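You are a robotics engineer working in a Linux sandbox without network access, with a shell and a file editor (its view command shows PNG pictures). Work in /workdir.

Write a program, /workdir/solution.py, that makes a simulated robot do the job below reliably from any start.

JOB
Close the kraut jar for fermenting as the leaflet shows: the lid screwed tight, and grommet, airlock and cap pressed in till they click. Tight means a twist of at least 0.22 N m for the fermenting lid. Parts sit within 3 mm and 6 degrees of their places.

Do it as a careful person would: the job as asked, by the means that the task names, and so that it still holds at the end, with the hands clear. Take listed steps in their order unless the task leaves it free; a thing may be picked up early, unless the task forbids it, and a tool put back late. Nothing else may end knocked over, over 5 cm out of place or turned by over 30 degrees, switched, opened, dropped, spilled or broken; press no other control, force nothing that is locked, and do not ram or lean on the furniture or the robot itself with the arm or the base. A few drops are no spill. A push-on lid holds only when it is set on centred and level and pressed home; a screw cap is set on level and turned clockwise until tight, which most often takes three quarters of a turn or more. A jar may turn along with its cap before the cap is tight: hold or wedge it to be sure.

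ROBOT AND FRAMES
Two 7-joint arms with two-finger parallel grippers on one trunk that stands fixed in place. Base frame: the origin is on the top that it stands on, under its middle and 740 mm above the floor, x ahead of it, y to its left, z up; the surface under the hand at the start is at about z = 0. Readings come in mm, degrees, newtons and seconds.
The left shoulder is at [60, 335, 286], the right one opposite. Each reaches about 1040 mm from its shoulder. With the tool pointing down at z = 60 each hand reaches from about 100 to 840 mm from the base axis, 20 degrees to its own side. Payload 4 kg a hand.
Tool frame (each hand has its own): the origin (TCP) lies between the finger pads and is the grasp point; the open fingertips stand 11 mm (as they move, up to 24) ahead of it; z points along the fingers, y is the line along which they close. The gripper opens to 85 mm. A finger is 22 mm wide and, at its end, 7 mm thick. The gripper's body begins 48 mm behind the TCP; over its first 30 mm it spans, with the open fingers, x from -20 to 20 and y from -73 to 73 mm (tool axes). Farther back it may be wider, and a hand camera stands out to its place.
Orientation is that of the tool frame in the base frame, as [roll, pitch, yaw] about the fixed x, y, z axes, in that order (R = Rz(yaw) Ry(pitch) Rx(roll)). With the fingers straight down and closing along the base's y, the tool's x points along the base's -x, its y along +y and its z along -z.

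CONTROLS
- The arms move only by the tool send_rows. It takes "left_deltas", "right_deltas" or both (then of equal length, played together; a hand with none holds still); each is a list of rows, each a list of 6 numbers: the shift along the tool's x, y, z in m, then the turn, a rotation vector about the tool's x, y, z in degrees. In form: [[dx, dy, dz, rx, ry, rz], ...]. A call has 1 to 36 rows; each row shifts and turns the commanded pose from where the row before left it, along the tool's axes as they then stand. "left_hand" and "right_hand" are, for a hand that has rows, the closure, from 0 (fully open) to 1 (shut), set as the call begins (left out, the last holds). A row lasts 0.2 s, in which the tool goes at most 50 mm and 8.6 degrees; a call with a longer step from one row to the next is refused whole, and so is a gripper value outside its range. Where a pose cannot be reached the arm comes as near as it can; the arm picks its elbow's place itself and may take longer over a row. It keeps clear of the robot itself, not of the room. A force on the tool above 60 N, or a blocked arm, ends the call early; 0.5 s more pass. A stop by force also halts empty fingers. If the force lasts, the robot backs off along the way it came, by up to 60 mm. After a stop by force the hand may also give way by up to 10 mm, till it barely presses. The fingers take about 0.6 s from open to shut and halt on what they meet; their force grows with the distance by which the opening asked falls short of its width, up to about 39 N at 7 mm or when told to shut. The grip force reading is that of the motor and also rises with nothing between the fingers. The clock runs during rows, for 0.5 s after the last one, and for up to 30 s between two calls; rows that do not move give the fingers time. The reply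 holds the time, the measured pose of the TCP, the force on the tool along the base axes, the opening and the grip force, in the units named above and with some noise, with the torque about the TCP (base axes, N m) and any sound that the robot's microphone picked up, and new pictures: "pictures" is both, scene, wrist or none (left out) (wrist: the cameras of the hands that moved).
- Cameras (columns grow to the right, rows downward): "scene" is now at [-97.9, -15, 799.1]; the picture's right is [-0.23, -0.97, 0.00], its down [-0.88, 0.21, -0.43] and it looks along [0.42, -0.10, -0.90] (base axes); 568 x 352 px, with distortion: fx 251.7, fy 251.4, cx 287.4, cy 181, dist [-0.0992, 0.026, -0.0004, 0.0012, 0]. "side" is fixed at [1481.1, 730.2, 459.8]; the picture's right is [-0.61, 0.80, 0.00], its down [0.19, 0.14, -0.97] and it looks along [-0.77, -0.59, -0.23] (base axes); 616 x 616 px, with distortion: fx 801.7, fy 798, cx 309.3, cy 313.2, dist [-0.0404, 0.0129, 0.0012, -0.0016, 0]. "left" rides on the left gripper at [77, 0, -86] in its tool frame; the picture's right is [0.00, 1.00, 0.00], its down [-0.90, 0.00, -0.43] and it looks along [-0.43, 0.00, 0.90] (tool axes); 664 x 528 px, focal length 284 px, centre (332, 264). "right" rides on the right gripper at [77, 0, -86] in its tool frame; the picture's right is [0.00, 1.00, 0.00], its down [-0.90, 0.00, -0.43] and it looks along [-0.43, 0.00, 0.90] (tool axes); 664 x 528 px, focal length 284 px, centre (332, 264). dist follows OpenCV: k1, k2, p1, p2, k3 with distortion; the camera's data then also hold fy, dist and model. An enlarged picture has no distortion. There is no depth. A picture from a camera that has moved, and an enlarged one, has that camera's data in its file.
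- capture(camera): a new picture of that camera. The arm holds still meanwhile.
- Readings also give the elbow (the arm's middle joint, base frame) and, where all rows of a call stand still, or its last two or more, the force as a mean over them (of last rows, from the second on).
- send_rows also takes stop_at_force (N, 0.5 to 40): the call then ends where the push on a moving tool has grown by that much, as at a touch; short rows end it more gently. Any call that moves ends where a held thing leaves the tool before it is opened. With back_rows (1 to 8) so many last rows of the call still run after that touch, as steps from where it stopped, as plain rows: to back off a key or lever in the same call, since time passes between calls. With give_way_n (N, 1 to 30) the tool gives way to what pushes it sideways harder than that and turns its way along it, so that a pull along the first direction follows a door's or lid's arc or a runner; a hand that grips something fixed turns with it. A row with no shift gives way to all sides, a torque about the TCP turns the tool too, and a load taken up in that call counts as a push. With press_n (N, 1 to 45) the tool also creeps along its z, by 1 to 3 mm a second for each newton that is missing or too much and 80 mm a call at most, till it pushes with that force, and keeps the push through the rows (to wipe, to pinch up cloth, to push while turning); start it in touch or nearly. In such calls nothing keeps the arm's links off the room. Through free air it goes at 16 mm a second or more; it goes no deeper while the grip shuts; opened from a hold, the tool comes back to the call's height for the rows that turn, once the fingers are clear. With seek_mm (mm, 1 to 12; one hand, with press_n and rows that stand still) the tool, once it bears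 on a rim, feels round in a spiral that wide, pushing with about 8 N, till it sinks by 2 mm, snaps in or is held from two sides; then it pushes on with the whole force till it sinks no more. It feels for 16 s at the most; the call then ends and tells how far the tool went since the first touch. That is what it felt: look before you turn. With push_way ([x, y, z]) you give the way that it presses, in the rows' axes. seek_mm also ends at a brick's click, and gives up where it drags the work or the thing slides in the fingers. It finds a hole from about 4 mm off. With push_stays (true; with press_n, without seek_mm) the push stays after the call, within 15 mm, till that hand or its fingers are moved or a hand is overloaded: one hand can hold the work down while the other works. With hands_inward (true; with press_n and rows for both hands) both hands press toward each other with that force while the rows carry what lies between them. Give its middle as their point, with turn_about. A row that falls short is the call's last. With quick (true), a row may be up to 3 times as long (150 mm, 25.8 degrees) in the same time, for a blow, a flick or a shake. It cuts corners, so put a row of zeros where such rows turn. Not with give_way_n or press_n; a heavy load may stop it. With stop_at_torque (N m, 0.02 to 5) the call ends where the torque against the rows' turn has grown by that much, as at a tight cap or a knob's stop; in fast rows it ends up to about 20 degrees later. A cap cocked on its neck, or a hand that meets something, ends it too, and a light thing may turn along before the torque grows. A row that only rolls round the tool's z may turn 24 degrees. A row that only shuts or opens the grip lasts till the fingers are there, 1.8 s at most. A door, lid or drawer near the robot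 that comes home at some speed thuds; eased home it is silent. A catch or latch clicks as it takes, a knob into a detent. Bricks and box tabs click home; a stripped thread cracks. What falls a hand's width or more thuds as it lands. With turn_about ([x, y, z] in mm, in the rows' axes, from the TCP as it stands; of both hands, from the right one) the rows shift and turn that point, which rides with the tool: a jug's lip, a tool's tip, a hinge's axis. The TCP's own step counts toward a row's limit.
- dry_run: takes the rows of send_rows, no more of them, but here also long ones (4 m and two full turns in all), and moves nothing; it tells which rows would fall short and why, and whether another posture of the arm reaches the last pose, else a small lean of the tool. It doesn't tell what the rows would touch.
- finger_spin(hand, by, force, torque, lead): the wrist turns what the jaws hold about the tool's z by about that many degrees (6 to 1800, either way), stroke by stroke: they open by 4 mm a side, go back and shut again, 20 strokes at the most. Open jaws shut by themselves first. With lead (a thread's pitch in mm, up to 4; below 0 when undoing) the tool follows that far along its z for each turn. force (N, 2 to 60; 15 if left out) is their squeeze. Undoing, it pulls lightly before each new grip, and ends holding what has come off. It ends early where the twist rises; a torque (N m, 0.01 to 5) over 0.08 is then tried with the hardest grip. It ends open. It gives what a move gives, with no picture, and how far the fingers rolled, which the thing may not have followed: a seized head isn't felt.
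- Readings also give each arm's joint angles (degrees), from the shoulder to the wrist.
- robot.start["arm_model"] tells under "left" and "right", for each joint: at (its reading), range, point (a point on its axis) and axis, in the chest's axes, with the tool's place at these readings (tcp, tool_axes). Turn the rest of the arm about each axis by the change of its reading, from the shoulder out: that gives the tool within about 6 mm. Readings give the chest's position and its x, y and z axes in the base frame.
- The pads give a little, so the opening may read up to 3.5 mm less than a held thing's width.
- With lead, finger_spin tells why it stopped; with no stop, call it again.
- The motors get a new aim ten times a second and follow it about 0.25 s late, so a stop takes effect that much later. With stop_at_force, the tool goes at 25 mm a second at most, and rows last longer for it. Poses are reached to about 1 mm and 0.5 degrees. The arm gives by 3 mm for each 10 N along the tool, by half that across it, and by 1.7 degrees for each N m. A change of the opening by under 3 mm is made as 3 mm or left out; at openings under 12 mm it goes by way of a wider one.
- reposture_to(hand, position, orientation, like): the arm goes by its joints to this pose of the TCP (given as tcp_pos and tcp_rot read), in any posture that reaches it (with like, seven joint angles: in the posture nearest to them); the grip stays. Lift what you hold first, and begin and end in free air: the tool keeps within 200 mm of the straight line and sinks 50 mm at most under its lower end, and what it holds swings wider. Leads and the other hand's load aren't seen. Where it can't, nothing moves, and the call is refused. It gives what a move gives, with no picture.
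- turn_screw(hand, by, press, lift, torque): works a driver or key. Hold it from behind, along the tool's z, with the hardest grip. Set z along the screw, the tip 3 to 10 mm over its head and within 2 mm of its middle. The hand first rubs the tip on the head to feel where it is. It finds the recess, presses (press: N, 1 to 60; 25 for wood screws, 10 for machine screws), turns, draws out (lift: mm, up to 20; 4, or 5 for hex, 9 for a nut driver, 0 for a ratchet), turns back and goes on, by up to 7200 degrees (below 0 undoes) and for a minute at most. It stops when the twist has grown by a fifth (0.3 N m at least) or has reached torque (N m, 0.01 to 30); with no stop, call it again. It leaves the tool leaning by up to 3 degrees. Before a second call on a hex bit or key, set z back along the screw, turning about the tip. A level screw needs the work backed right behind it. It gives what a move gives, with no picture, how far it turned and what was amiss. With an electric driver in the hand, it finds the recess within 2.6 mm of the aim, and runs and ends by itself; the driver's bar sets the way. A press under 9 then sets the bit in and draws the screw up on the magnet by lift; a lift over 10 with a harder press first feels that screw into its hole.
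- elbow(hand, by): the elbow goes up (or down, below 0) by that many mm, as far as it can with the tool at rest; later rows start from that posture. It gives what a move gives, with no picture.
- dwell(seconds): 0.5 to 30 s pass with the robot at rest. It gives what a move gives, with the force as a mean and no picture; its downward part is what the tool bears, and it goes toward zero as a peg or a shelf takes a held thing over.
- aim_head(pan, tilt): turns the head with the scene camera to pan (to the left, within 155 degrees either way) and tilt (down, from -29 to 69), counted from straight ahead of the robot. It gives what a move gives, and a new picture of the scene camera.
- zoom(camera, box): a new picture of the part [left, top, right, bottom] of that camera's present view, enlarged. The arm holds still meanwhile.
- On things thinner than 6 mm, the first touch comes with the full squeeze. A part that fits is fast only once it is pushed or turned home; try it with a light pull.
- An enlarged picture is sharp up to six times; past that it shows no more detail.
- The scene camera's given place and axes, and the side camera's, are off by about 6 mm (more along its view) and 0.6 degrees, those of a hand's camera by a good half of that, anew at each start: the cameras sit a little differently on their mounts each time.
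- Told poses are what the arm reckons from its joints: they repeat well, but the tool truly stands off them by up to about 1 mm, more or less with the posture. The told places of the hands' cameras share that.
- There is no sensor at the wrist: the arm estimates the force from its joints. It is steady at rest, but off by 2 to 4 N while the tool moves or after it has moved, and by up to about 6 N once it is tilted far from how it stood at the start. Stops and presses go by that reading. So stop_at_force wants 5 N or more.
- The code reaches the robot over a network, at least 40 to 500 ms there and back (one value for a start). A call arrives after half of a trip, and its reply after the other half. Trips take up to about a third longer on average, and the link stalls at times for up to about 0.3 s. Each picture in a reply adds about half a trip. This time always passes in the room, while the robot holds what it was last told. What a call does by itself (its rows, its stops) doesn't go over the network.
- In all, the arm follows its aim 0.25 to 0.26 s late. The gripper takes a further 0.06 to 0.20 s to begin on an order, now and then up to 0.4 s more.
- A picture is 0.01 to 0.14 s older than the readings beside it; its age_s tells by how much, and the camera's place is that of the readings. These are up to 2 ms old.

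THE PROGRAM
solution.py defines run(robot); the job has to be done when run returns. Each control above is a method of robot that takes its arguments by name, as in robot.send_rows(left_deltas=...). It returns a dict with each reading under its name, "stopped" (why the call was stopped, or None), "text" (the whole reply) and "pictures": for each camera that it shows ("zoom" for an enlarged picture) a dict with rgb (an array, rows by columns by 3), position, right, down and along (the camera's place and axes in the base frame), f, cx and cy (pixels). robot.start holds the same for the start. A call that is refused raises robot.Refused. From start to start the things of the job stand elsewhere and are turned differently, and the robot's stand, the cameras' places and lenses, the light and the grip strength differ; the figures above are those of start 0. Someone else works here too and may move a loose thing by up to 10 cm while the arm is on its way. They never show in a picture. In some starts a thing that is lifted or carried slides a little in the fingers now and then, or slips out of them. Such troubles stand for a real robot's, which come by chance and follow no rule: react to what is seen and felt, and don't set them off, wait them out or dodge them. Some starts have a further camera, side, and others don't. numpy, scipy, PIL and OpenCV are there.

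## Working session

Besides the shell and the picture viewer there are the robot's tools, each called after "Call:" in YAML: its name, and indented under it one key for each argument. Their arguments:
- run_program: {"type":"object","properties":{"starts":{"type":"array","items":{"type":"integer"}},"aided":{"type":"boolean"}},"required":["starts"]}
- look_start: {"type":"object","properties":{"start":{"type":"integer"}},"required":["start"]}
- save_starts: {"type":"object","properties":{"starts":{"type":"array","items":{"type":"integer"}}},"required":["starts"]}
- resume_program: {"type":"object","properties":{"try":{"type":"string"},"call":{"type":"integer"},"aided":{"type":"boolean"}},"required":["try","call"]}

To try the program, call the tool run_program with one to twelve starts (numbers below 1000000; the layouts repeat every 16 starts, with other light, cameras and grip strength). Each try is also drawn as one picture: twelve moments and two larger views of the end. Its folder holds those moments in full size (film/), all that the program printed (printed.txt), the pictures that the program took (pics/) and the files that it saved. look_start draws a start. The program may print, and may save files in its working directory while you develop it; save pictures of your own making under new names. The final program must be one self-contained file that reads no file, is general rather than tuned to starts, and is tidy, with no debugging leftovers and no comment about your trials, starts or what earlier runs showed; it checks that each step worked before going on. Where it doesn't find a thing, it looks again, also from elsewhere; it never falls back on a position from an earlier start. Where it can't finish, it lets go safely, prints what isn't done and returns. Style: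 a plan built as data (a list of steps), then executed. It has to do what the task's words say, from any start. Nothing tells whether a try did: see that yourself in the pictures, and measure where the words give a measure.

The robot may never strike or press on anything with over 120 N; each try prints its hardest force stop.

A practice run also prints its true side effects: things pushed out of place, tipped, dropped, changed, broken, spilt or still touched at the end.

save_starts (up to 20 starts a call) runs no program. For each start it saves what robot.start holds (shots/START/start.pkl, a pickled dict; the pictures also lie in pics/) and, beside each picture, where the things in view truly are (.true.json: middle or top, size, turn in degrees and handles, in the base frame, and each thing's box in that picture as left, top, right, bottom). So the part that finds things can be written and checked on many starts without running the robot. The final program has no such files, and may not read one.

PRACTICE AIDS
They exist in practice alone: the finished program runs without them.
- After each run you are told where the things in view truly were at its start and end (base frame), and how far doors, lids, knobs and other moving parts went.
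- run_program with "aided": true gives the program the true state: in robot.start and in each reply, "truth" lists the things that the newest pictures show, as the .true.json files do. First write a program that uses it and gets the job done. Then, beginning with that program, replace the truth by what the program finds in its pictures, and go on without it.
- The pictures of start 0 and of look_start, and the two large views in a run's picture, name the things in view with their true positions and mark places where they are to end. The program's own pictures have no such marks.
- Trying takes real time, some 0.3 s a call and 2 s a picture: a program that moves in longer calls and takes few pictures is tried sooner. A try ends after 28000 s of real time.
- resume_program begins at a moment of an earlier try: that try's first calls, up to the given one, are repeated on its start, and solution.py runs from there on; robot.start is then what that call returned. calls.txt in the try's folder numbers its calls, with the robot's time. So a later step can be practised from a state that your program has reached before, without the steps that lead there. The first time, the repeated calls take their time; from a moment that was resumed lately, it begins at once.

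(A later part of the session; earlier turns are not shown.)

```bash
cd /workdir; cat dev/p6_room.py dev/p7_crew.py
```

```text
# ----------------------------------------------------------------------------- room to move

class Solid:
    """A box, or with one number for its plan a cylinder, between two heights of a frame."""

    def __init__(self, frame, plan, low, high):
        self.frame = frame @ Pose(UP * (low + high) / 2)
        self.half = np.r_[plan, (high - low) / 2]
        self.extent = np.abs(self.frame.R) @ self.half[[0, -2, -1]]

    @classmethod
    def rod(cls, a, b, radius):
        return cls(Pose(a, turn_onto(UP, b - a)), radius, -0.7 * radius, np.linalg.norm(b - a) + 0.7 * radius)

    def distance(self, points):
        local = np.abs(self.frame.local(points))
        if len(self.half) == 2:
            local = np.c_[np.hypot(local[:, 0], local[:, 1]), local[:, 2]]
        over = local - self.half
        return np.linalg.norm(np.maximum(over, 0), axis=1) + np.minimum(over.max(1), 0)


def clearance(solids, points, radii=0.0, enough=40.0):
    """The least distance between solids and balls, counted up to what is enough."""
    low, high = points.min(0) - np.max(radii) - enough, points.max(0) + np.max(radii) + enough
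    near = [s for s in solids if (s.frame.p + s.extent > low).all() and (s.frame.p - s.extent < high).all()]
    return min([enough] + [(solid.distance(points) - radii).min() for solid in near])


def solids_of(thing, pose):
    shape = thing.shape
    if thing is JAR:
        return [Solid(pose, (65, 65), 0, 29), Solid(pose, (48, 48), 0, 108), Solid(pose, 42, 0, 135)]
    if thing is LEAFLET:
        sheet = pose @ Pose(R=turn_onto(UP, vec(0, shape.depth, shape.height)))
        behind = pose @ Pose((0, 300, 0))
        return [Solid(sheet @ Pose((0, 50, 0)), (shape.radius + 12, 62), 0, np.hypot(shape.depth, shape.height) + 12),
                Solid(behind, (shape.radius + 60, 105), 0, 1500)]
    if isinstance(shape, Prism):
        return [Solid(pose, shape.offsets[:2], 0, shape.height)]
    return [Solid(pose, r, z, z_next + 1) for (r, z), (r_next, z_next) in zip(shape.profile, shape.profile[1:])
            if r == r_next > 0 and z_next > z]


HEAD_POLE = [Solid(Pose(), 53, 0, 60), Solid(Pose((-30, 0, 0)), (100, 29), 0, 105),
             Solid.rod(vec(0, 0, 100), vec(-90, 0, 780), 30), Solid(Pose((-110, 0, 0)), 100, 700, 900)]
CAMERA_BOXES = np.array([[(40, -15, -120), (99, 15, -83)], [(-45, -46, -165), (81, 46, -135)],
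                         [(-56, -25, -122), (40, 25, -81)]])


def hand_cloud(gap, part=None, held=None):
    """Points (x, y, z, radius) that stand for a gripper and what it holds, in the tool frame."""
    pieces = []
    for low, high in np.concatenate([finger_boxes(gap), CAMERA_BOXES]):
        slim = low[2] > -35 and high[2] > 0
        counts = np.ceil((high - low) / (9 if slim else 21)).astype(int) + 1
        grid = np.stack(np.meshgrid(*map(np.linspace, low, high, counts)), -1).reshape(-1, 3)
        pieces.append(np.c_[grid, np.full(len(grid), 0 if slim else 4)])
    if part is not None:
        rims = held.carry(np.vstack([ring(r, z, 16)[0] for r, z in part.shape.profile]))
        pieces.append(np.c_[rims, np.zeros(len(rims))])
    return np.vstack(pieces)


@dataclass
class Reach:
    """A checked way for an arm to a tool pose: straight in from the hover pose."""

    arm: Arm
    tool: Pose
    hover: Pose
    posture: np.ndarray
    cost: float
    opening: float = 85.0


class Room:
    """Where everything is, and the ways for the arms through it."""

    def __init__(self, arms):
        self.arms, self.where, self.stack = arms, {}, [JAR]
        self.marks = [arm.chain.shoulder[:2] for arm in arms]

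    def parking(self, arm):
        """The pose in which an arm waits: high, ahead of its shoulder, with the elbow straight up."""
        shoulder = arm.chain.shoulder
        tool = Pose((shoulder[0] + 240, shoulder[1] - 40 * np.sign(shoulder[1]), 400), hand_axes(0))
        return tool, arm.chain.solve(tool)

    def note(self, thing, pose):
        self.where[thing] = pose
        corners = pose.carry(thing.shape.faces[0]) if thing is LEAFLET else [pose.p]
        self.marks += [corner[:2] for corner in corners]

    def beyond_known(self, points):
        """How far points lie outside the part of the table that things were seen on, where walls may stand."""
        hull = cv2.convexHull(np.array(self.marks + [(0, 0)], np.float32))[:, 0].astype(float)
        normals = (np.roll(hull, -1, 0) - hull)[:, ::-1] * [1, -1]
        normals /= np.linalg.norm(normals, axis=1, keepdims=True)
        return (points[:, :2] @ normals.T - (normals * hull).sum(1)).max(1)

    def solids(self, arm, skip=()):
        """All that the arm has to keep off while the other arm is parked."""
        solids = HEAD_POLE + [s for thing, pose in self.where.items() if thing not in skip for s in solids_of(thing, pose)]
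        for other in self.arms:
            solids.append(Solid(Pose(other.chain.shoulder * [1, 1, 0]), 52, 0, other.chain.shoulder[2]))
            if other is not arm:
                tool, posture = self.parking(other)
                joints = [*other.chain.place([posture])[0][0, 1::2], tool.p - 100 * tool.z]
                solids += [Solid.rod(a, b, 70) for a, b in zip(joints, joints[1:])] + [Solid(tool, 110, -170, 30)]
        return solids

    def leeway(self, arm, postures, cloud, solids, tools=None):
        """Over some postures: the least distance to a solid, the least height, the most beyond the known table."""
        joints, _, reckoned = arm.chain.place(postures)
        tools = tools or reckoned
        shoulder, elbow, wrist = joints[:, 1], joints[:, 3], joints[:, 5]
        flange = np.array([tool.p - 145 * tool.z for tool in tools])
        links = np.vstack([a + share * (b - a) for a, b, start in ((shoulder, elbow, 0.45), (elbow, wrist, 0), (wrist, flange, 0))
                           for share in np.linspace(start, 1, 6)])
        hand = np.vstack([tool.carry(cloud[:, :3]) for tool in tools])
        bodies = (links, np.repeat([58, 54, 46], 6 * len(tools))), (hand, np.tile(cloud[:, 3], len(tools)))
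        return (min(clearance(solids, points, radii) for points, radii in bodies),
                min((points[:, 2] - radii).min() for points, radii in bodies),
                max((self.beyond_known(points) + radii).max() for points, radii in bodies))

    def reach(self, arm, tool, hover, cloud, solids, least=3.0):
        """The way from a hover pose to a tool pose with its cost, or None where it is out of reach or blocked."""
        tools = [hover.nudged(hover.step_to(tool) * share) for share in (0, 0.4, 0.7, 1)]
        hand, radii = np.vstack([pose.carry(cloud[:, :3]) for pose in tools]), np.tile(cloud[:, 3], len(tools))
        hand_clear, best = clearance(solids, hand, radii), None
        if hand_clear < least or (hand[:, 2] - radii).min() < -0.5:
            return None
        for swivel in (0, 20, -20, 40, -40):
            if best is not None and best.cost < 0.25 * abs(swivel) + 10 + max(0, 30 - hand_clear):
                break
            postures = [arm.chain.solve(hover, swivel)]
            for pose in tools[1:]:
                postures.append(None if postures[-1] is None else arm.chain.solve(pose, swivel, postures[-1]))
            if postures[-1] is None or np.abs(np.diff(postures, axis=0)).max() > 30:
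                continue
            clear, height, beyond = self.leeway(arm, postures, cloud[::9], solids, tools)
            margin, bent = min(map(arm.chain.margin, postures)), min(abs(q[3]) for q in postures)
            if clear >= least and height > -0.5 and beyond < 260 and bent > 14:
                cost = (max(0, 30 - min(clear, hand_clear)) + 0.6 * max(0, 25 - margin) + 0.5 * max(0, 45 - bent)
                        + 0.25 * abs(swivel) + 0.15 * max(0, beyond - 60) + 0.02 * abs(postures[0][6]))
                if best is None or cost < best.cost:
                    best = Reach(arm, tool, hover, postures[0], cost)
        return best

    def stopovers(self, arm, ends):
        """Postures that a route may pass: its ends raised and drawn in, and high ones with the fingers down."""
        chain, found = arm.chain, []
        for posture, tool in zip(ends, chain.place(ends)[2]):
            inward = unit((chain.shoulder - tool.p) * [1, 1, 0])
            for rise, back in ((60, 0), (150, 0), (260, 0), (60, 80), (150, 150), (100, -100)):
                found.append(chain.solve(tool.shifted(UP * rise + inward * back), chain.swivel(posture), posture))
            for way in (-inward, heading(-25 * np.sign(chain.shoulder[1]))):
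                for distance in (320, 500):
                    high = chain.solve(Pose(chain.shoulder * [1, 1, 0] + way * distance + UP * 390, hand_axes(bearing(way))))
                    found.append(np.r_[high[:6], posture[6]])
        return [posture for posture in found if posture is not None]

    def route(self, arm, start, goal, cloud, skip=(), barred=()):
        """Postures that lead to the goal by straight lines in the joints, clear of everything; None if there are none."""
        solids = self.solids(arm, skip)
        ends = [start, goal]
        nodes = ends + self.stopovers(arm, ends)
        at_ends = np.array([self.leeway(arm, [end], cloud, solids) for end in ends])

        def free(a, b):
            if any(np.abs(nodes[a] - one).max() < 3 and np.abs(nodes[b] - other).max() < 3 for one, other in barred):
                return False
            touched = at_ends[[end for end in (0, 1) if end in (a, b)]]
            count = int((np.abs(nodes[b] - nodes[a]) / (4, 4, 4, 4, 6, 6, 12)).max()) + 2
            clear, height, beyond = self.leeway(arm, np.linspace(nodes[a], nodes[b], count), cloud, solids)
            return (clear >= min([30, *touched[:, 0] - 3]) and height >= min([50, *touched[:, 1] - 3])
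                    and beyond <= max(130, *at_ends[:, 2]) + 25)

        queue, done = [(0.0, [0])], set()
        while queue:
            _, way = heapq.heappop(queue)
            if way[-1] in done or (len(way) > 1 and not free(*way[-2:])):
                continue
            if way[-1] == 1:
                return [nodes[index] for index in way[1:]]
            done.add(way[-1])
            for onward in set(range(len(nodes))) - done:
                longer = way + [onward]
                hops = np.abs(np.diff([nodes[index] for index in longer + [1]], axis=0))
                heapq.heappush(queue, (hops.max(1).sum() + 0.2 * hops.sum() + 25 * len(longer), longer))
        return None


# ----------------------------------------------------------------------------- ways to take and to put a part

YAWS = range(0, 360, 15)
HOVER = 85.0


def stands(pose):
    return pose.z[2] > 0.9


def grasps(part, pose, lean, roll, opening):
    """Tool poses that take a part where it rests. The wrist leans along the fingers' width; round a lying part it rolls."""
    grip = part.grip
    point = pose.carry(UP * grip.level)
    depth = grip.bite if stands(pose) else point[2] - 3.5
    for yaw in YAWS if stands(pose) else bearing(pose.z) + vec(0, 180):
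        R = turn(pose.z * roll) @ hand_axes(yaw, lean)
        aside = -11 * R[2, 0]
        bite = min(12, (depth - (11 - abs(aside)) * abs(R[2, 0]) - (opening / 2 + 7) * abs(R[2, 1])) / -R[2, 2])
        for beside in {grip.beside, -grip.beside} if bite > 0.5 else ():
            yield Pose(point - R @ vec(aside, beside, tip_reach(grip.width) - bite), R)


def ways_to_take(room, part, leans, slack=18.0):
    """All checked reaches for a part, the best first; slack is the play between it and the open fingers."""
    pose, opening, found = room.where[part], part.grip.width + slack, []
    cloud, skip = hand_cloud(opening), [part] + (room.stack if pose.p[2] > 60 else [])
    rolls = (0,) if stands(pose) or slack > 10 else (0, 22, -22)
    for arm in room.arms:
        solids = room.solids(arm, skip)
        for lean, roll in product(leans, rolls):
            for tool in grasps(part, pose, lean, roll, opening):
                reach = room.reach(arm, tool, tool.shifted(-HOVER * tool.z), cloud, solids)
                if reach is not None:
                    sight = np.linspace(reach.hover.carry((77, 0, -86)), pose.carry(part.shape.middle), 20)
                    reach.cost += max(0, 25 - clearance(solids, sight)) + 0.015 * np.abs(reach.posture - arm.posture).sum()
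                    reach.cost += (0.9 if stands(pose) else 0.15) * abs(lean) + 0.5 * abs(roll)
                    reach.opening = opening
                    found.append(reach)
    return sorted(found, key=lambda reach: reach.cost)


def way_to_put(room, arm, start, part, held, goal, rise):
    """The best reach with a clear route that brings a held part down to a goal, which may turn about the upright."""
    from_above = (goal @ held.inverse()).z[2] < -0.85
    solids = room.solids(arm, [part] + (room.stack if from_above and goal.p[2] > 60 else []))
    cloud, found = hand_cloud(part.grip.width + 10), []
    for yaw in YAWS:
        placed = goal.nudged(np.r_[0, 0, 0, UP * yaw], part.shape.middle)
        tool = placed @ held.inverse()
        reach = room.reach(arm, tool, tool.shifted(UP * rise), cloud, solids)
        if reach is not None:
            reach.cost += 0.02 * np.abs(reach.posture - start).sum()
            found.append(reach)
    laden = hand_cloud(part.grip.width, part, held)
    return next((reach for reach in sorted(found, key=lambda reach: reach.cost)[:5]
                 if room.route(arm, start, reach.posture, laden, [part])
                 and room.route(arm, reach.posture, room.parking(arm)[1], cloud, [part])), None)


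def free_places(room, arm, part):
    """Open places on the table that are easy to reach, the best first."""
    places = np.mgrid[150:700:25, -300:301:25, 15:16].reshape(3, -1).T.astype(float)
    solids = room.solids(arm, [part])
    space = np.min([solid.distance(places) for solid in solids], 0) - part.shape.radius
    costs = (np.maximum(0, 90 - space) + np.maximum(0, 180 - np.linalg.norm(places - room.where[JAR].p, axis=1))
             + sum(0.3 * np.maximum(0, np.abs(np.linalg.norm((places - a.chain.shoulder)[:, :2], axis=1) - 450) - 80)
                   * (1 if a is arm else 0.3) for a in room.arms))
    usable = (space > 25) & (room.beyond_known(places) < -10)
    return places[usable][np.argsort(costs[usable])] * [1, 1, 0]


# ----------------------------------------------------------------------------- getting about and looking

class Crew:
    """Both arms in their room: how they get about, and how they find and measure things."""

    def __init__(self, robot):
        self.link, self.refusal, self.head = Link(robot), robot.Refused, Mount()
        self.arms = [Arm(self.link, side) for side in ("right", "left")]
        self.room, self.active = Room(self.arms), self.arms[0]
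        self.offsets = {arm: np.zeros(3) for arm in self.arms}

    def follow_route(self, arm, tool, posture):
        barred = []
        while len(barred) < 4:
            cloud = hand_cloud(arm.gap, arm.part, arm.held)
            way = self.room.route(arm, arm.posture, posture, cloud, [arm.part], barred)
            if way is None:
                break
            try:
                for node in way:
                    start = arm.posture
                    hops = np.linspace(start, node, 2 + int(np.abs(node - start)[:6].max() / 60))[1:]
                    for hop, reached in zip(hops, arm.chain.place(hops)[2]):
                        arm.swing(tool if np.allclose(hop, posture) else reached, hop)
                return
            except self.refusal:
                barred.append((arm.posture, node))
        raise Setback(f"the {arm.side} arm has no clear way")

    def park(self, arm):
        tool, posture = self.room.parking(arm)
        if np.abs(arm.posture - posture).max() > 5:
            arm.back_out()
            self.follow_route(arm, tool, posture)

    def travel(self, reach):
        """Bring an arm to a hover pose. Only one arm is out at a time."""
        if reach.arm is not self.active:
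            self.park(self.active)
        self.active = reach.arm
        self.follow_route(reach.arm, reach.hover, reach.posture)

    def lookout(self, arm, place, yaw):
        tool = Pose(place, hand_axes(yaw))
        return self.room.reach(arm, tool, tool, hand_cloud(85), self.room.solids(arm), least=20)

    def tour(self, place, count, arms=None):
        """Take an arm to up to count lookouts over a place, each turned well away from the others."""
        inward = unit((self.room.where[JAR].p - place) * [1, 1, 0])
        for shift in (0 * UP, UP * 60, inward * 80 + UP * 40, inward * 160 + UP * 80, inward * 260 + UP * 100):
            left = [reach for arm in arms or self.arms for yaw in YAWS[::2] if (reach := self.lookout(arm, place + shift, yaw))]
            if left:
                break
        while left and count:
            reach = min(left, key=lambda r: r.cost + 0.1 * np.abs(r.posture - r.arm.posture).sum())
            left.remove(reach)
            if self.room.route(reach.arm, reach.arm.posture, reach.posture, hand_cloud(85)):
                self.travel(reach)
                yield reach.arm
                left = [r for r in left if r.arm is reach.arm and angle_between(r.tool.R[:, 0], reach.tool.R[:, 0]) > 85]
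                count -= 1

    def look_from_head(self, pan):
        return View(self.link.call("aim_head", pan=pan, tilt=58)["pictures"]["scene"], self.head)

    def round_the_jar(self, arm, height, turns):
        """Take an arm over the jar, with its camera at these turns from the arm's own direction."""
        jar = self.room.where[JAR].p
        for extra in turns:
            reach = self.lookout(arm, jar + UP * height, bearing(jar - arm.chain.shoulder) + extra)
            if reach is not None:
                self.travel(reach)
                yield

    def survey(self):
        """Find the jar, the leaflet and the parts, and learn how each hand's camera sits."""
        room = self.room
        for arm in self.arms:
            arm.swing(*room.parking(arm))
            arm.look()
        overviews, wide, close = [], [], {arm: [] for arm in self.arms}
        for pan in (0, -40, 40):
            overviews.append(self.look_from_head(pan))
            jar = jar_place(overviews[-1:])
            if jar is not None:
                break
        else:
            jar = jar_place([arm.last_view for arm in self.arms])
        if jar is None:
            raise Stuck("the jar is not to be seen")
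        room.note(JAR, Pose(jar))
        for arm in self.arms:
            wide += [arm.look() for _ in self.round_the_jar(arm, 380, (-135, -45, 45, 135))]
        room.note(JAR, Pose(jar_place(wide + overviews)))
        leaflet = find_leaflet(overviews + wide, room.where[JAR].p)
        leaflet = leaflet or find_leaflet([self.look_from_head(pan) for pan in (-40, 40)] + wide, room.where[JAR].p)
        if leaflet is not None:
            room.note(LEAFLET, leaflet)
        for arm in self.arms[::-1]:
            for _ in self.round_the_jar(arm, 220, (135, 15, -105) if arm is self.arms[1] else (-105, 15, 135)):
                wide.append(arm.look())
                close[arm].append(arm.look_closely(room.where[JAR].p + UP * 100, 80))
        self.take_stock(wide, close)

    def take_stock(self, wide, close):
        room, groups = self.room, {}
        for thing in ON_TABLE:
            found = [s for view in wide for s in sightings(view, thing, thing.tilts[:1], self.accounted(view, thing))]
            group = agreed(found, thing.shape)
            if len(group) >= 3:
                groups[thing] = group
                room.where[thing] = max(group, key=lambda s: s.score).pose
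        jars = {}
        for arm in self.arms:
            calibrate(arm.mount, [(thing.shape, group) for thing, group in groups.items() if thing.tilts[0] == 0])
            jars[arm] = fit_jar(close[arm], room.where[JAR].p)
        room.note(JAR, Pose(np.mean([jar.p for jar in jars.values()], 0), jars[self.arms[0]].R))
        self.offsets = {arm: jar.p - room.where[JAR].p for arm, jar in jars.items()}
        for thing, group in groups.items():
            room.note(thing, best_fit(thing, group)[1])

    def accounted(self, view, thing):
        """The mask of what other things, whose places are known, cover in a picture."""
        mask = np.zeros(view.rgb.shape[:2], np.uint8)
        for other, pose in self.room.where.items():
            if other is not thing:
                mask |= cv2.dilate(view.cover(other.shape, pose).astype(np.uint8), np.ones((5, 5) if other is LEAFLET else (1, 1)))
        return mask > 0

    def search(self, thing, near):
        """Look for a thing on the table from one lookout after another, the nearest first."""
        room = self.room
        room.where.pop(thing, None)
        self.active.open_to(85)
        grid = np.mgrid[150:800:210, -330:331:220, 0:1].reshape(3, -1).T.astype(float)
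        grid = grid[room.beyond_known(grid) < 120]
        for place in [near * [1, 1, 0], *sorted(grid, key=lambda place: np.linalg.norm(place - near))]:
            views = [arm.look() for arm in self.tour(place + UP * 290, 3)]
            found = [s for view in views for s in sightings(view, thing, thing.tilts, self.accounted(view, thing))]
            for _ in range(2):
                group = agreed(found, thing.shape)
                if group:
                    middle = group[0].pose.carry(thing.shape.middle)
                    if self.make_sure(thing, middle):
                        return
                    found = [s for s in found if np.linalg.norm(s.pose.carry(thing.shape.middle) - middle) > 22]
        raise Stuck(f"the {thing.name} is not to be found")

    def make_sure(self, thing, middle):
        """Look at a place from close by and from several sides, and note the thing if it rests there."""
        views = [arm.look_closely(middle, thing.shape.radius + 40) for arm in self.tour(middle + UP * 130, 3)]
        found = [s for view in views
                 for s in sightings(view, thing, thing.tilts, self.accounted(view, thing), near=middle, within=40)]
        if found:
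            score, pose = best_fit(thing, found)
            if score > 0.55:
                self.room.note(thing, pose)
        return thing in self.room.where

    def known(self, arm, thing):
        """A thing's pose as this arm reckons it."""
        return self.room.where[thing].shifted(self.offsets[arm])

    def learn(self, arm, thing, pose):
        self.room.where[thing] = pose.shifted(-self.offsets[arm])

    def screens(self, arm, thing):
        """The things that may hide parts of a thing from this arm's camera."""
        place = self.room.where[thing].p
        near = [other for other, pose in self.room.where.items()
                if other not in (thing, LEAFLET, arm.part) and np.linalg.norm((pose.p - place)[:2]) < 130]
        in_hand = [(arm.part.shape, arm.pose @ arm.held)] if arm.part else []
        return [(other.shape, self.known(arm, other)) for other in near] + in_hand

    def measure(self, arm, thing):
        """Measure a thing anew from where the arm stands; tell how well the picture bears it out."""
        shape, pose, screens = thing.shape, self.known(arm, thing), self.screens(arm, thing)
        view = arm.look_closely(pose.carry(shape.middle), max(shape.radius, shape.height / 2) + 22)
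        if pose.p[2] > 60:
            pose = fit_raised([view], shape, pose, screens, play=0.3)
        else:
            pose = settle([view], shape, pose, 8, screens)
        score = match(view, thing, pose, screens)
        if score > 0.45:
            self.learn(arm, thing, pose)
        return score

    def measure_in_hand(self, arm):
        shape = arm.part.shape
        view = arm.look_closely((arm.pose @ arm.held).carry(shape.middle), max(shape.radius, shape.height / 2) + 18)
        score, held = fit_in_hand(view, arm.part, arm.held)
        if score > 0.5:
            arm.held = held
        return score

    def inspect(self, part, ledges):
        """Measure a part on the jar from two sides; tell how well the pictures bear it out. If it is not
        where it was put, it may stand aside on one of the ledges (heights)."""
        arm, shape = self.active, part.shape
        pose, screens = self.known(arm, part), self.screens(arm, part)
        arm.open_to(85)
        top = max(135, pose.p[2] + shape.height)
        views = [arm.look_closely(pose.carry(shape.middle), max(shape.radius, shape.height / 2) + 22)
                 for _ in self.tour(vec(*pose.p[:2], top + 60), 2, [arm])]
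        if not views:
            raise Setback(f"the {arm.side} hand does not get over the jar")
        fits = []
        for start, reach in [(pose, 5)] + [(Pose(vec(*pose.p[:2], z)), reach) for z in ledges for reach in (10, 28)]:
            fit = fit_raised(views, shape, start, screens, reach=reach)
            fits.append((np.mean([match(view, part, fit, screens) for view in views]), fit))
            if fits[-1][0] > 0.68:
                break
        score, pose = max(fits, key=lambda fit: fit[0])
        self.learn(arm, part, pose)
        return score
```

```bash
cd /workdir; cat dev/p1_geom.py dev/p2_shapes.py dev/p3_view.py
```

```text
# ----------------------------------------------------------------------------- geometry

UP = np.array([0.0, 0.0, 1.0])


def vec(*values):
    return np.array(values, float)


def unit(v):
    return v / max(np.linalg.norm(v), 1e-12)


def heading(degrees):
    return vec(np.cos(np.radians(degrees)), np.sin(np.radians(degrees)), 0)


def bearing(v):
    return float(np.degrees(np.arctan2(v[1], v[0])))


def wrap(degrees):
    return (degrees + 180) % 360 - 180


def angle_between(a, b):
    return float(np.degrees(np.arccos(np.clip(unit(a) @ unit(b), -1, 1))))


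def turn(rotation_vector):
    """Rotation matrix of a rotation vector in degrees."""
    return cv2.Rodrigues(np.radians(np.asarray(rotation_vector, float)))[0]


def turn_onto(a, b):
    """The smallest rotation that takes the direction a to the direction b."""
    axis = np.cross(a, b)
    if np.linalg.norm(axis) < 1e-9:
        axis = np.cross(a, vec(0.6, 0.8, 0.01))
    return turn(unit(axis) * angle_between(a, b))


def roll_pitch_yaw(R):
    yaw = bearing(R[:, 0])
    rest = turn(-UP * yaw) @ R
    return [bearing((rest[1, 1], -rest[1, 2])), bearing((rest[0, 0], -rest[2, 0])), yaw]


class Pose:
    """A rigid placement: origin p (mm) and axes R."""

    def __init__(self, p=(0, 0, 0), R=np.eye(3)):
        self.p, self.R = np.array(p, float), np.array(R, float)

    def __matmul__(self, other):
        return Pose(self.p + self.R @ other.p, self.R @ other.R)

    @property
    def z(self):
        return self.R[:, 2]

    def inverse(self):
        return Pose(-self.R.T @ self.p, self.R.T)

    def carry(self, points):
        return np.asarray(points) @ self.R.T + self.p

    def local(self, points):
        return (np.asarray(points) - self.p) @ self.R

    def shifted(self, by):
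        return Pose(self.p + by, self.R)

    def nudged(self, step, about=(0, 0, 0)):
        """Shifted by step[:3] and turned by step[3:] (degrees) about one of its own points."""
        R = turn(step[3:]) @ self.R
        return Pose(self.carry(about) + step[:3] - R @ np.asarray(about, float), R)

    def step_to(self, other):
        return np.r_[other.p - self.p, Rotation.from_matrix(other.R @ self.R.T).as_rotvec(degrees=True)]


def hand_axes(yaw, lean=0.0):
    """Tool axes with the fingers down, the camera toward yaw and the wrist leaning over to the camera's side."""
    x = heading(yaw)
    return turn(np.cross(UP, x) * lean) @ np.c_[x, np.cross(-UP, x), -UP]


# ----------------------------------------------------------------------------- shapes

def ring(radius, z, count=None, centre=(0, 0)):
    """Points and tangents of a level circle."""
    a = np.linspace(0, 2 * np.pi, count or int(np.clip(radius * 4, 24, 110)), endpoint=False)
    points = np.c_[centre[0] + radius * np.cos(a), centre[1] + radius * np.sin(a), np.full(len(a), float(z))]
    return points, np.c_[-np.sin(a), np.cos(a), 0 * a]


def line(a, b, spacing=2.0):
    """Points and tangents of a straight edge."""
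    a, b = np.asarray(a, float), np.asarray(b, float)
    count = max(2, int(np.linalg.norm(b - a) / spacing))
    return a + (np.arange(count)[:, None] + 0.5) / count * (b - a), np.tile(unit(b - a), (count, 1))


def loop(corners, spacing=2.0):
    return [line(a, b, spacing) for a, b in zip(corners, np.roll(corners, -1, 0))]


def joined(curves):
    return np.vstack([c[0] for c in curves]), np.vstack([c[1] for c in curves])


class Shape:
    """A solid with its edges, faces and points spread over its skin, in its own frame, standing on z = 0."""

    edges = faces = skin = None
    radius = height = 0.0

    def contours(self, eye):
        return []

    @property
    def middle(self):
        return vec(0, 0, self.height / 2)

    def hides(self, points, eye):
        """Which points lie behind the solid as seen from the eye."""
        return np.zeros(len(points), bool)

    def outline(self, eye):
        """The edge points, with their tangents, that the eye can see."""
        points, tangents = joined(self.edges + self.contours(eye))
        seen = ~self.hides(points, eye)
        return points[seen], tangents[seen]


class Round(Shape):
    """A turned part. Its profile lists (radius, z) round the section; a third value marks a soft edge."""

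    GRID = 5

    def __init__(self, *profile):
        self.profile = np.array([p[:2] for p in profile], float)
        self.radius, self.height = self.profile.max(0)
        self.edges = [ring(p[0], p[1]) for p in profile if p[0] > 0 and len(p) == 2]
        section = np.zeros((int(self.height * self.GRID) + 9, int(self.radius * self.GRID) + 9), np.uint8)
        corners = self.profile * self.GRID + [0, 4]
        cv2.fillPoly(section, [np.round(corners).astype(np.int32)], 1)
        self.section = cv2.erode(section, np.ones((3, 3), np.uint8)) > 0
        rings = np.array([ring(r, z, 28)[0] for r, z in self.profile])
        onward = np.roll(rings, -1, 0)
        self.faces = np.stack([rings, np.roll(rings, -1, 1), np.roll(onward, -1, 1), onward], 2).reshape(-1, 4, 3)
        spacing = 1.5 + self.radius / 8
        along = np.vstack([side[0] for side in loop(np.c_[self.profile, 0 * self.profile[:, 0]], spacing)])
        self.skin = np.vstack([ring(r, z, 1 + int(5 * r / spacing))[0] for r, z, _ in along if r > 0])

    def resting(self, place, tilt=0.0, yaw=0.0):
        """Its pose on the table, with the middle over a place and the axis tipped over toward yaw."""
        R = turn(np.cross(UP, heading(yaw)) * tilt)
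        lowest = (self.profile @ vec(-np.sin(np.radians(tilt)), R[2, 2])).min()
        return Pose(vec(*(place[:2] - (R @ self.middle)[:2]), -lowest), R)

    def hides(self, points, eye):
        way = eye - points
        way /= np.linalg.norm(way, axis=1, keepdims=True)
        probes = points[:, None] + way[:, None] * np.arange(0.9, np.hypot(2 * self.radius, self.height), 1.4)[:, None]
        rows = np.clip(np.round(probes[..., 2] * self.GRID).astype(int) + 4, 0, self.section.shape[0] - 1)
        columns = np.round(np.hypot(probes[..., 0], probes[..., 1]) * self.GRID).astype(int)
        return self.section[rows, np.minimum(columns, self.section.shape[1] - 1)].any(1)

    def contours(self, eye):
        curves = []
        for (r, z), (r_next, z_next) in zip(self.profile, np.roll(self.profile, -1, 0)):
            if r == r_next and z_next - z > 4 and 0 < r < np.hypot(*eye[:2]):
                spread = np.degrees(np.arccos(r / np.hypot(*eye[:2])))
                for side in (-spread, spread):
                    foot = r * heading(bearing(eye) + side)
                    curves.append(line(foot + UP * z, foot + UP * z_next, 1.5))
        return curves


class Prism(Shape):
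    """A convex plan drawn up to a height, with further edges on or above it."""

    def __init__(self, plan, height, extra=(), foot=True):
        low, high = np.c_[plan, np.zeros(len(plan))], np.c_[plan, np.full(len(plan), float(height))]
        self.radius, self.height = np.linalg.norm(plan, axis=1).max(), height
        self.edges = loop(high) + (loop(low) if foot else []) + list(extra)
        self.faces = [high] + list(np.stack([low, np.roll(low, -1, 0), np.roll(high, -1, 0), high], 1))
        self.skin = np.vstack([np.vstack([side[0] for side in loop(high * [k, k, 1], 8.0)]) for k in (0.3, 0.6, 0.9)])
        self.normals = np.cross(np.roll(low, -1, 0) - low, UP)[:, :2]
        self.normals /= np.linalg.norm(self.normals, axis=1, keepdims=True)
        self.offsets = (self.normals * plan).sum(1)

    def resting(self, place, tilt=0.0, yaw=0.0):
        return Pose(vec(*place[:2], 0), turn(UP * yaw))

    def hides(self, points, eye):
        normals = np.vstack([np.c_[self.normals, 0 * self.offsets], UP, -UP])
        outside = points @ normals.T - (np.r_[self.offsets, self.height, 0] - 0.3)
        rate = (eye - points) @ normals.T + 1e-9
        leave = np.where(rate > 0, -outside / rate, 1).min(1)
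        return np.where(rate < 0, -outside / rate, 0).max(1) < leave


class Board(Shape):
    """A leaning sheet: its lower edge lies along x, and it leans back toward y."""

    def __init__(self, width, depth, height):
        self.radius, self.depth, self.height = width / 2, depth, height
        self.faces = [vec(self.radius, depth, height) * [[-1, 0, 0], [1, 0, 0], [1, 1, 1], [-1, 1, 1]]]
        self.edges = loop(self.faces[0], 8.0)


def square(half, corner=0.0):
    """The plan of a square, its corners rounded by that radius."""
    if not corner:
        return half * np.array([[1.0, 1], [-1, 1], [-1, -1], [1, -1]])
    return np.array([((half - corner) * 2 ** 0.5 * heading(quarter + 45) + corner * heading(quarter + a))[:2]
                     for quarter in range(0, 360, 90) for a in np.linspace(0, 90, 6)])
# ----------------------------------------------------------------------------- pictures

TABLE_RGB = vec(165, 135, 100)


class Mount:
    """How a camera truly sits, against the place that is told for it, and how it renders the table."""

    def __init__(self):
        self.error = np.zeros(6)
        self.table_rgb = None

    def correct(self, told):
        return told @ Pose(self.error[:3], turn(self.error[3:]))


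class View:
    """One picture, free of distortion, with its camera and the fingers that stand in its way."""

    def __init__(self, picture, mount, tool=None, gap=None):
        self.f, self.centre = picture["f"], vec(picture["cx"], picture["cy"])
        self.rgb = np.ascontiguousarray(picture["rgb"])
        if picture.get("dist") is not None:
            lens = np.array([[self.f, 0, self.centre[0]], [0, picture.get("fy", self.f), self.centre[1]], [0, 0, 1]])
            plain = lens.copy()
            plain[1, 1] = self.f
            self.rgb = cv2.undistort(self.rgb, lens, np.array(picture["dist"], float), None, plain)
        u, _, vt = np.linalg.svd(np.c_[picture["right"], picture["down"], picture["along"]])
        self.told = Pose(picture["position"], u @ vt)
        self.mount, self.tool, self.gap = mount, tool, gap
        self.size = np.array(self.rgb.shape[1::-1])
        self.smooth = cv2.GaussianBlur(np.sqrt(self.rgb.astype(np.float32) / 255), (0, 0), 0.8)
        self.table_rgb = mount.table_rgb = self.table_colour()

    def table_colour(self):
        """The table's colour just ahead of the robot; a narrow view keeps what its camera saw last."""
        places = np.mgrid[100:700:12, -200:200:12, 0:1].reshape(3, -1).T
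        places = places[self.shows(places)]
        last = self.mount.table_rgb
        if len(places) < 60 or (last is not None and self.f > self.size[0]):
            return TABLE_RGB if last is None else last
        colours = self.sample(self.project(places)[None], self.rgb)[0] + 1.0
        if last is not None:
            ratios = np.log(colours / last)
            colours = colours[(np.ptp(ratios, axis=1) < 0.2) & (np.abs(ratios[:, 1]) < 0.5)]
        return np.median(colours, 0) if len(colours) >= 40 else last

    @cached_property
    def hsv(self):
        """Hue (-60 to 300), saturation and brightness, balanced so that the table has brightness 1."""
        balanced = self.smooth ** 2 * (255 * TABLE_RGB / self.table_rgb / TABLE_RGB[0]).astype(np.float32)
        hsv = cv2.cvtColor(balanced, cv2.COLOR_RGB2HSV)
        hsv[..., 0] = (hsv[..., 0] + 60) % 360 - 60
        return hsv

    def coloured(self, colour):
        low, high = np.array(colour, float).T
        return cv2.inRange(self.hsv, low, high) > 0

    @property
    def camera(self):
        return self.mount.correct(self.told)

    def project(self, points, camera=None):
        local = (camera or self.camera).local(points)
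        return local[..., :2] / np.maximum(local[..., 2:], 1.0) * self.f + self.centre - 0.5

    def on_level(self, pixels, z):
        """Where the rays through these pixels meet the height z."""
        camera, pixels = self.camera, np.asarray(pixels, float)
        rays = np.concatenate([(pixels + 0.5 - self.centre) / self.f, np.ones(pixels.shape[:-1] + (1,))], -1)
        rays = rays @ camera.R.T
        return camera.p + rays * (z - camera.p[2]) / np.minimum(rays[..., 2:], -1e-3)

    def scale(self, point):
        """Pixels per mm at a point."""
        return self.f / max(self.camera.local(point)[2], 1.0)

    def shows(self, points, border=2):
        pixels = self.project(points)
        inside = ((pixels > border) & (pixels < self.size - 1 - border)).all(-1)
        if self.tool is None:
            return inside
        return inside & ~behind_fingers(self.tool.local(points), self.tool.local(self.camera.p), self.gap)

    def sample(self, pixels, image=None):
        pixels = np.asarray(pixels, np.float32)
        flat = pixels.reshape(-1, pixels.shape[-2], 2)
        image = self.smooth if image is None else image
        values = cv2.remap(image, flat[..., 0], flat[..., 1], cv2.INTER_LINEAR, borderMode=cv2.BORDER_REPLICATE)
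        return values.reshape(pixels.shape[:-1] + image.shape[2:])

    def cover(self, shape, pose):
        """The mask of the pixels that a thing covers."""
        mask = np.zeros(self.rgb.shape[:2], np.uint8)
        camera = pose.inverse() @ self.camera
        faces = shape.faces
        for face in self.project(faces, camera) if isinstance(faces, np.ndarray) else [self.project(f, camera) for f in faces]:
            cv2.fillConvexPoly(mask, np.round(np.clip(face, -4000, 4000) * 8).astype(np.int32), 1, shift=3)
        return mask > 0


def tip_reach(gap):
    """How far the fingertips stand ahead of the TCP at an opening."""
    return np.sqrt(57.5 ** 2 - (gap / 2 - 5) ** 2) - 32.6


def finger_boxes(gap):
    """Pad, backing, knuckle and links of both fingers as (low, high) corners in the tool frame."""
    y, tip = gap / 2, tip_reach(gap)
    one = np.array([[(-11, y, tip - 38), (11, y + 7, tip)],
                    [(-7.5, y + 7, tip - 43), (7.5, y + 14, tip - 6)],
                    [(-14, y - 1, tip - 56), (14, y + 31, tip - 38)],
                    [(-20, 0.35 * y, -95), (20, 61 + 0.28 * y, tip - 56)]])
    other = one.copy()
    other[:, :, 1] = -one[:, ::-1, 1]
    return np.concatenate([one, other, [[(-20, -38, -100), (20, 38, -48)]]])


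def behind_fingers(points, eye, gap):
    """Which points (tool frame) the gripper hides from its own camera."""
    boxes = finger_boxes(gap) + vec(-0.8, 0.8)[:, None]
    way = (points - eye)[..., None, None, :] + 1e-9
    crossings = (boxes - eye) / way
    enter, leave = crossings.min(-2).max(-1), crossings.max(-2).min(-1)
    return ((enter < leave) & (enter < 1) & (leave > 0)).any(-1)


# ----------------------------------------------------------------------------- fitting shapes to edges

EDGE_FLOOR = 0.006


def in_sight(view, points, screens):
    """Which points are in the picture and not behind the fingers or one of the screens: (shape, pose) pairs."""
    seen = view.shows(points)
    for shape, pose in screens:
        seen &= ~shape.hides(pose.local(points), pose.local(view.camera.p))
    return seen


def visible_edges(view, shape, pose, screens=()):
    """A thing's edge points in view: in its own frame, in the picture, and their normals there."""
    points, tangents = shape.outline(pose.local(view.camera.p))
    placed = pose.carry(points)
    seen = in_sight(view, placed, screens)
    pixels = view.project(placed[seen])
    along = view.project(pose.carry(points + 0.1 * tangents)[seen]) - pixels
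    along /= np.linalg.norm(along, axis=1, keepdims=True) + 1e-12
    return points[seen], pixels, along[:, ::-1] * [1, -1]


def edge_profiles(view, pixels, normals, reach):
    """How sharply the colour changes at whole-pixel steps along each normal."""
    steps = np.arange(-reach - 1, reach + 2)
    across = pixels[:, None] + normals[:, None] * steps[:, None]
    along = normals[:, None, ::-1] * [1, -1]
    colours = sum(view.sample(across + along * side) for side in (-1.5, 0, 1.5)) / 3
    change = (colours[:, 2:] - colours[:, :-2]) / 2
    grey = change.mean(-1, keepdims=True)
    return np.sqrt(grey[..., 0] ** 2 + 3 * ((change - grey) ** 2).sum(-1))


def nearest_edges(view, pixels, normals, reach):
    """For each point, the offset along its normal to the likeliest edge, and how clear that edge is."""
    reach = int(np.ceil(reach)) + 1
    strength = edge_profiles(view, pixels, normals, reach)
    before, middle, after = strength[:, :-2], strength[:, 1:-1], strength[:, 2:]
    steps = np.arange(1 - reach, reach)
    clear = np.where((middle > before) & (middle >= after), middle ** 2 / (middle ** 2 + EDGE_FLOOR ** 2), 0)
    best = (clear * np.sqrt(middle) * np.exp(-(steps / reach) ** 2 * 2)).argmax(1)
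    rows = np.arange(len(pixels))
    a, b, c = before[rows, best], middle[rows, best], after[rows, best]
    return steps[best] + np.clip((a - c) / (2 * np.minimum(a - 2 * b + c, -1e-9)), -0.5, 0.5), clear[rows, best]


def fit_edges(sights, place, spread, reaches, screens=()):
    """Least squares on edges; gives the poses and the unknowns. sights: (view, shape) pairs; place(x) gives the
    shapes' poses; spread: how far each unknown is expected from zero; reaches: search widths in mm, round by round."""
    spread = np.array(spread, float)
    x = np.zeros(len(spread))
    for reach in reaches:
        found = []
        for (view, shape), pose in zip(sights, place(x)):
            points, pixels, normals = visible_edges(view, shape, pose, screens)
            width = max(2.0, reach * view.scale(pose.carry(shape.middle)))
            offsets, clear = nearest_edges(view, pixels, normals, width) if len(points) else (np.zeros(0),) * 2
            found.append((points, normals, pixels + normals * offsets[:, None], clear, np.full(len(points), width)))

        def misses(values):
            return np.concatenate([((view.project(pose.carry(f[0])) - f[2]) * f[1]).sum(1)
                                   for (view, _), pose, f in zip(sights, place(values), found)])

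        clear, width = (np.concatenate([f[i] for f in found]) for i in (3, 4))
        miss = misses(x)
        slopes = np.array([(misses(x + 0.01 * axis) - miss) / 0.01 for axis in np.eye(len(x))]).T
        step = np.zeros(len(x))
        for softness in (1.0, 0.6, 0.4, 0.3):
            weights = clear / (1 + ((miss + slopes @ step) / (softness * width)) ** 2) ** 2 / (0.5 * width) ** 2
            step = -np.linalg.solve(slopes.T @ (slopes * weights[:, None]) + np.diag(spread ** -2),
                                    slopes.T @ (weights * miss) + x / spread ** 2)
        x = x + step
    return place(x), x


def edge_support(view, shape, pose, screens=()):
    """The share of a thing's visible edges that the picture bears out."""
    points, pixels, normals = visible_edges(view, shape, pose, screens)
    if len(points) < 20:
        return 0.0
    width = max(1.2, 0.4 * view.scale(pose.carry(shape.middle)))
    offsets, clear = nearest_edges(view, pixels, normals, 2 * width)
    return float(np.mean(clear * (np.abs(offsets) < width)))


def edge_votes(view, shape, pose, shifts, spacing, screens):
    """How much edge the outline meets under each of these shifts."""
    points, _, normals = visible_edges(view, shape, pose, screens)
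    if len(points) < 20:
        return np.zeros(len(shifts))
    every = 1 + len(points) // 250
    points, normals = points[::every], normals[::every]
    width = max(1.0, spacing * view.scale(pose.carry(shape.middle)))
    soft = view.smooth if width < 1.3 else cv2.GaussianBlur(view.smooth, (0, 0), 0.6 * width)
    moved = view.project(pose.carry(points) + shifts[:, None])
    change = (view.sample(moved + normals * width, soft) - view.sample(moved - normals * width, soft)) / 2
    grey = change.mean(-1, keepdims=True)
    strength = np.sqrt(grey[..., 0] ** 2 + 3 * ((change - grey) ** 2).sum(-1))
    return (strength / (strength + 4 * EDGE_FLOOR)).mean(1)


def slide_to_edges(views, shape, pose, ways, reach, screens=()):
    """The pose, shifted along two directions by up to reach mm, whose outline meets the most edges."""
    scale = max(view.scale(pose.carry(shape.middle)) for view in views)
    ticks = np.linspace(-reach, reach, int(np.clip(reach * scale, 5, 14)) * 2 + 1)
    shifts = np.stack(np.meshgrid(ticks, ticks), -1).reshape(-1, 2) @ np.array(ways)
    votes = sum(edge_votes(view, shape, pose, shifts, ticks[1] - ticks[0], screens) for view in views)
    return pose.shifted(shifts[votes.argmax()]) if votes.any() else pose


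LEVEL = (vec(1, 0, 0), vec(0, 1, 0))
FINE = (2.5, 1.5, 1.0, 0.6, 0.4, 0.4)


def fit_pose(views, shape, pose, spread, reaches=FINE, screens=()):
    """Refine a pose; spread gives the play in x, y, z (mm) and about them (degrees), 0 where it is fixed."""
    free = np.flatnonzero(spread)

    def place(x):
        step = np.zeros(6)
        step[free] = x
        return [pose.nudged(step, shape.middle)] * len(views)

    return fit_edges([(view, shape) for view in views], place, np.array(spread)[free], reaches, screens)[0][0]
```

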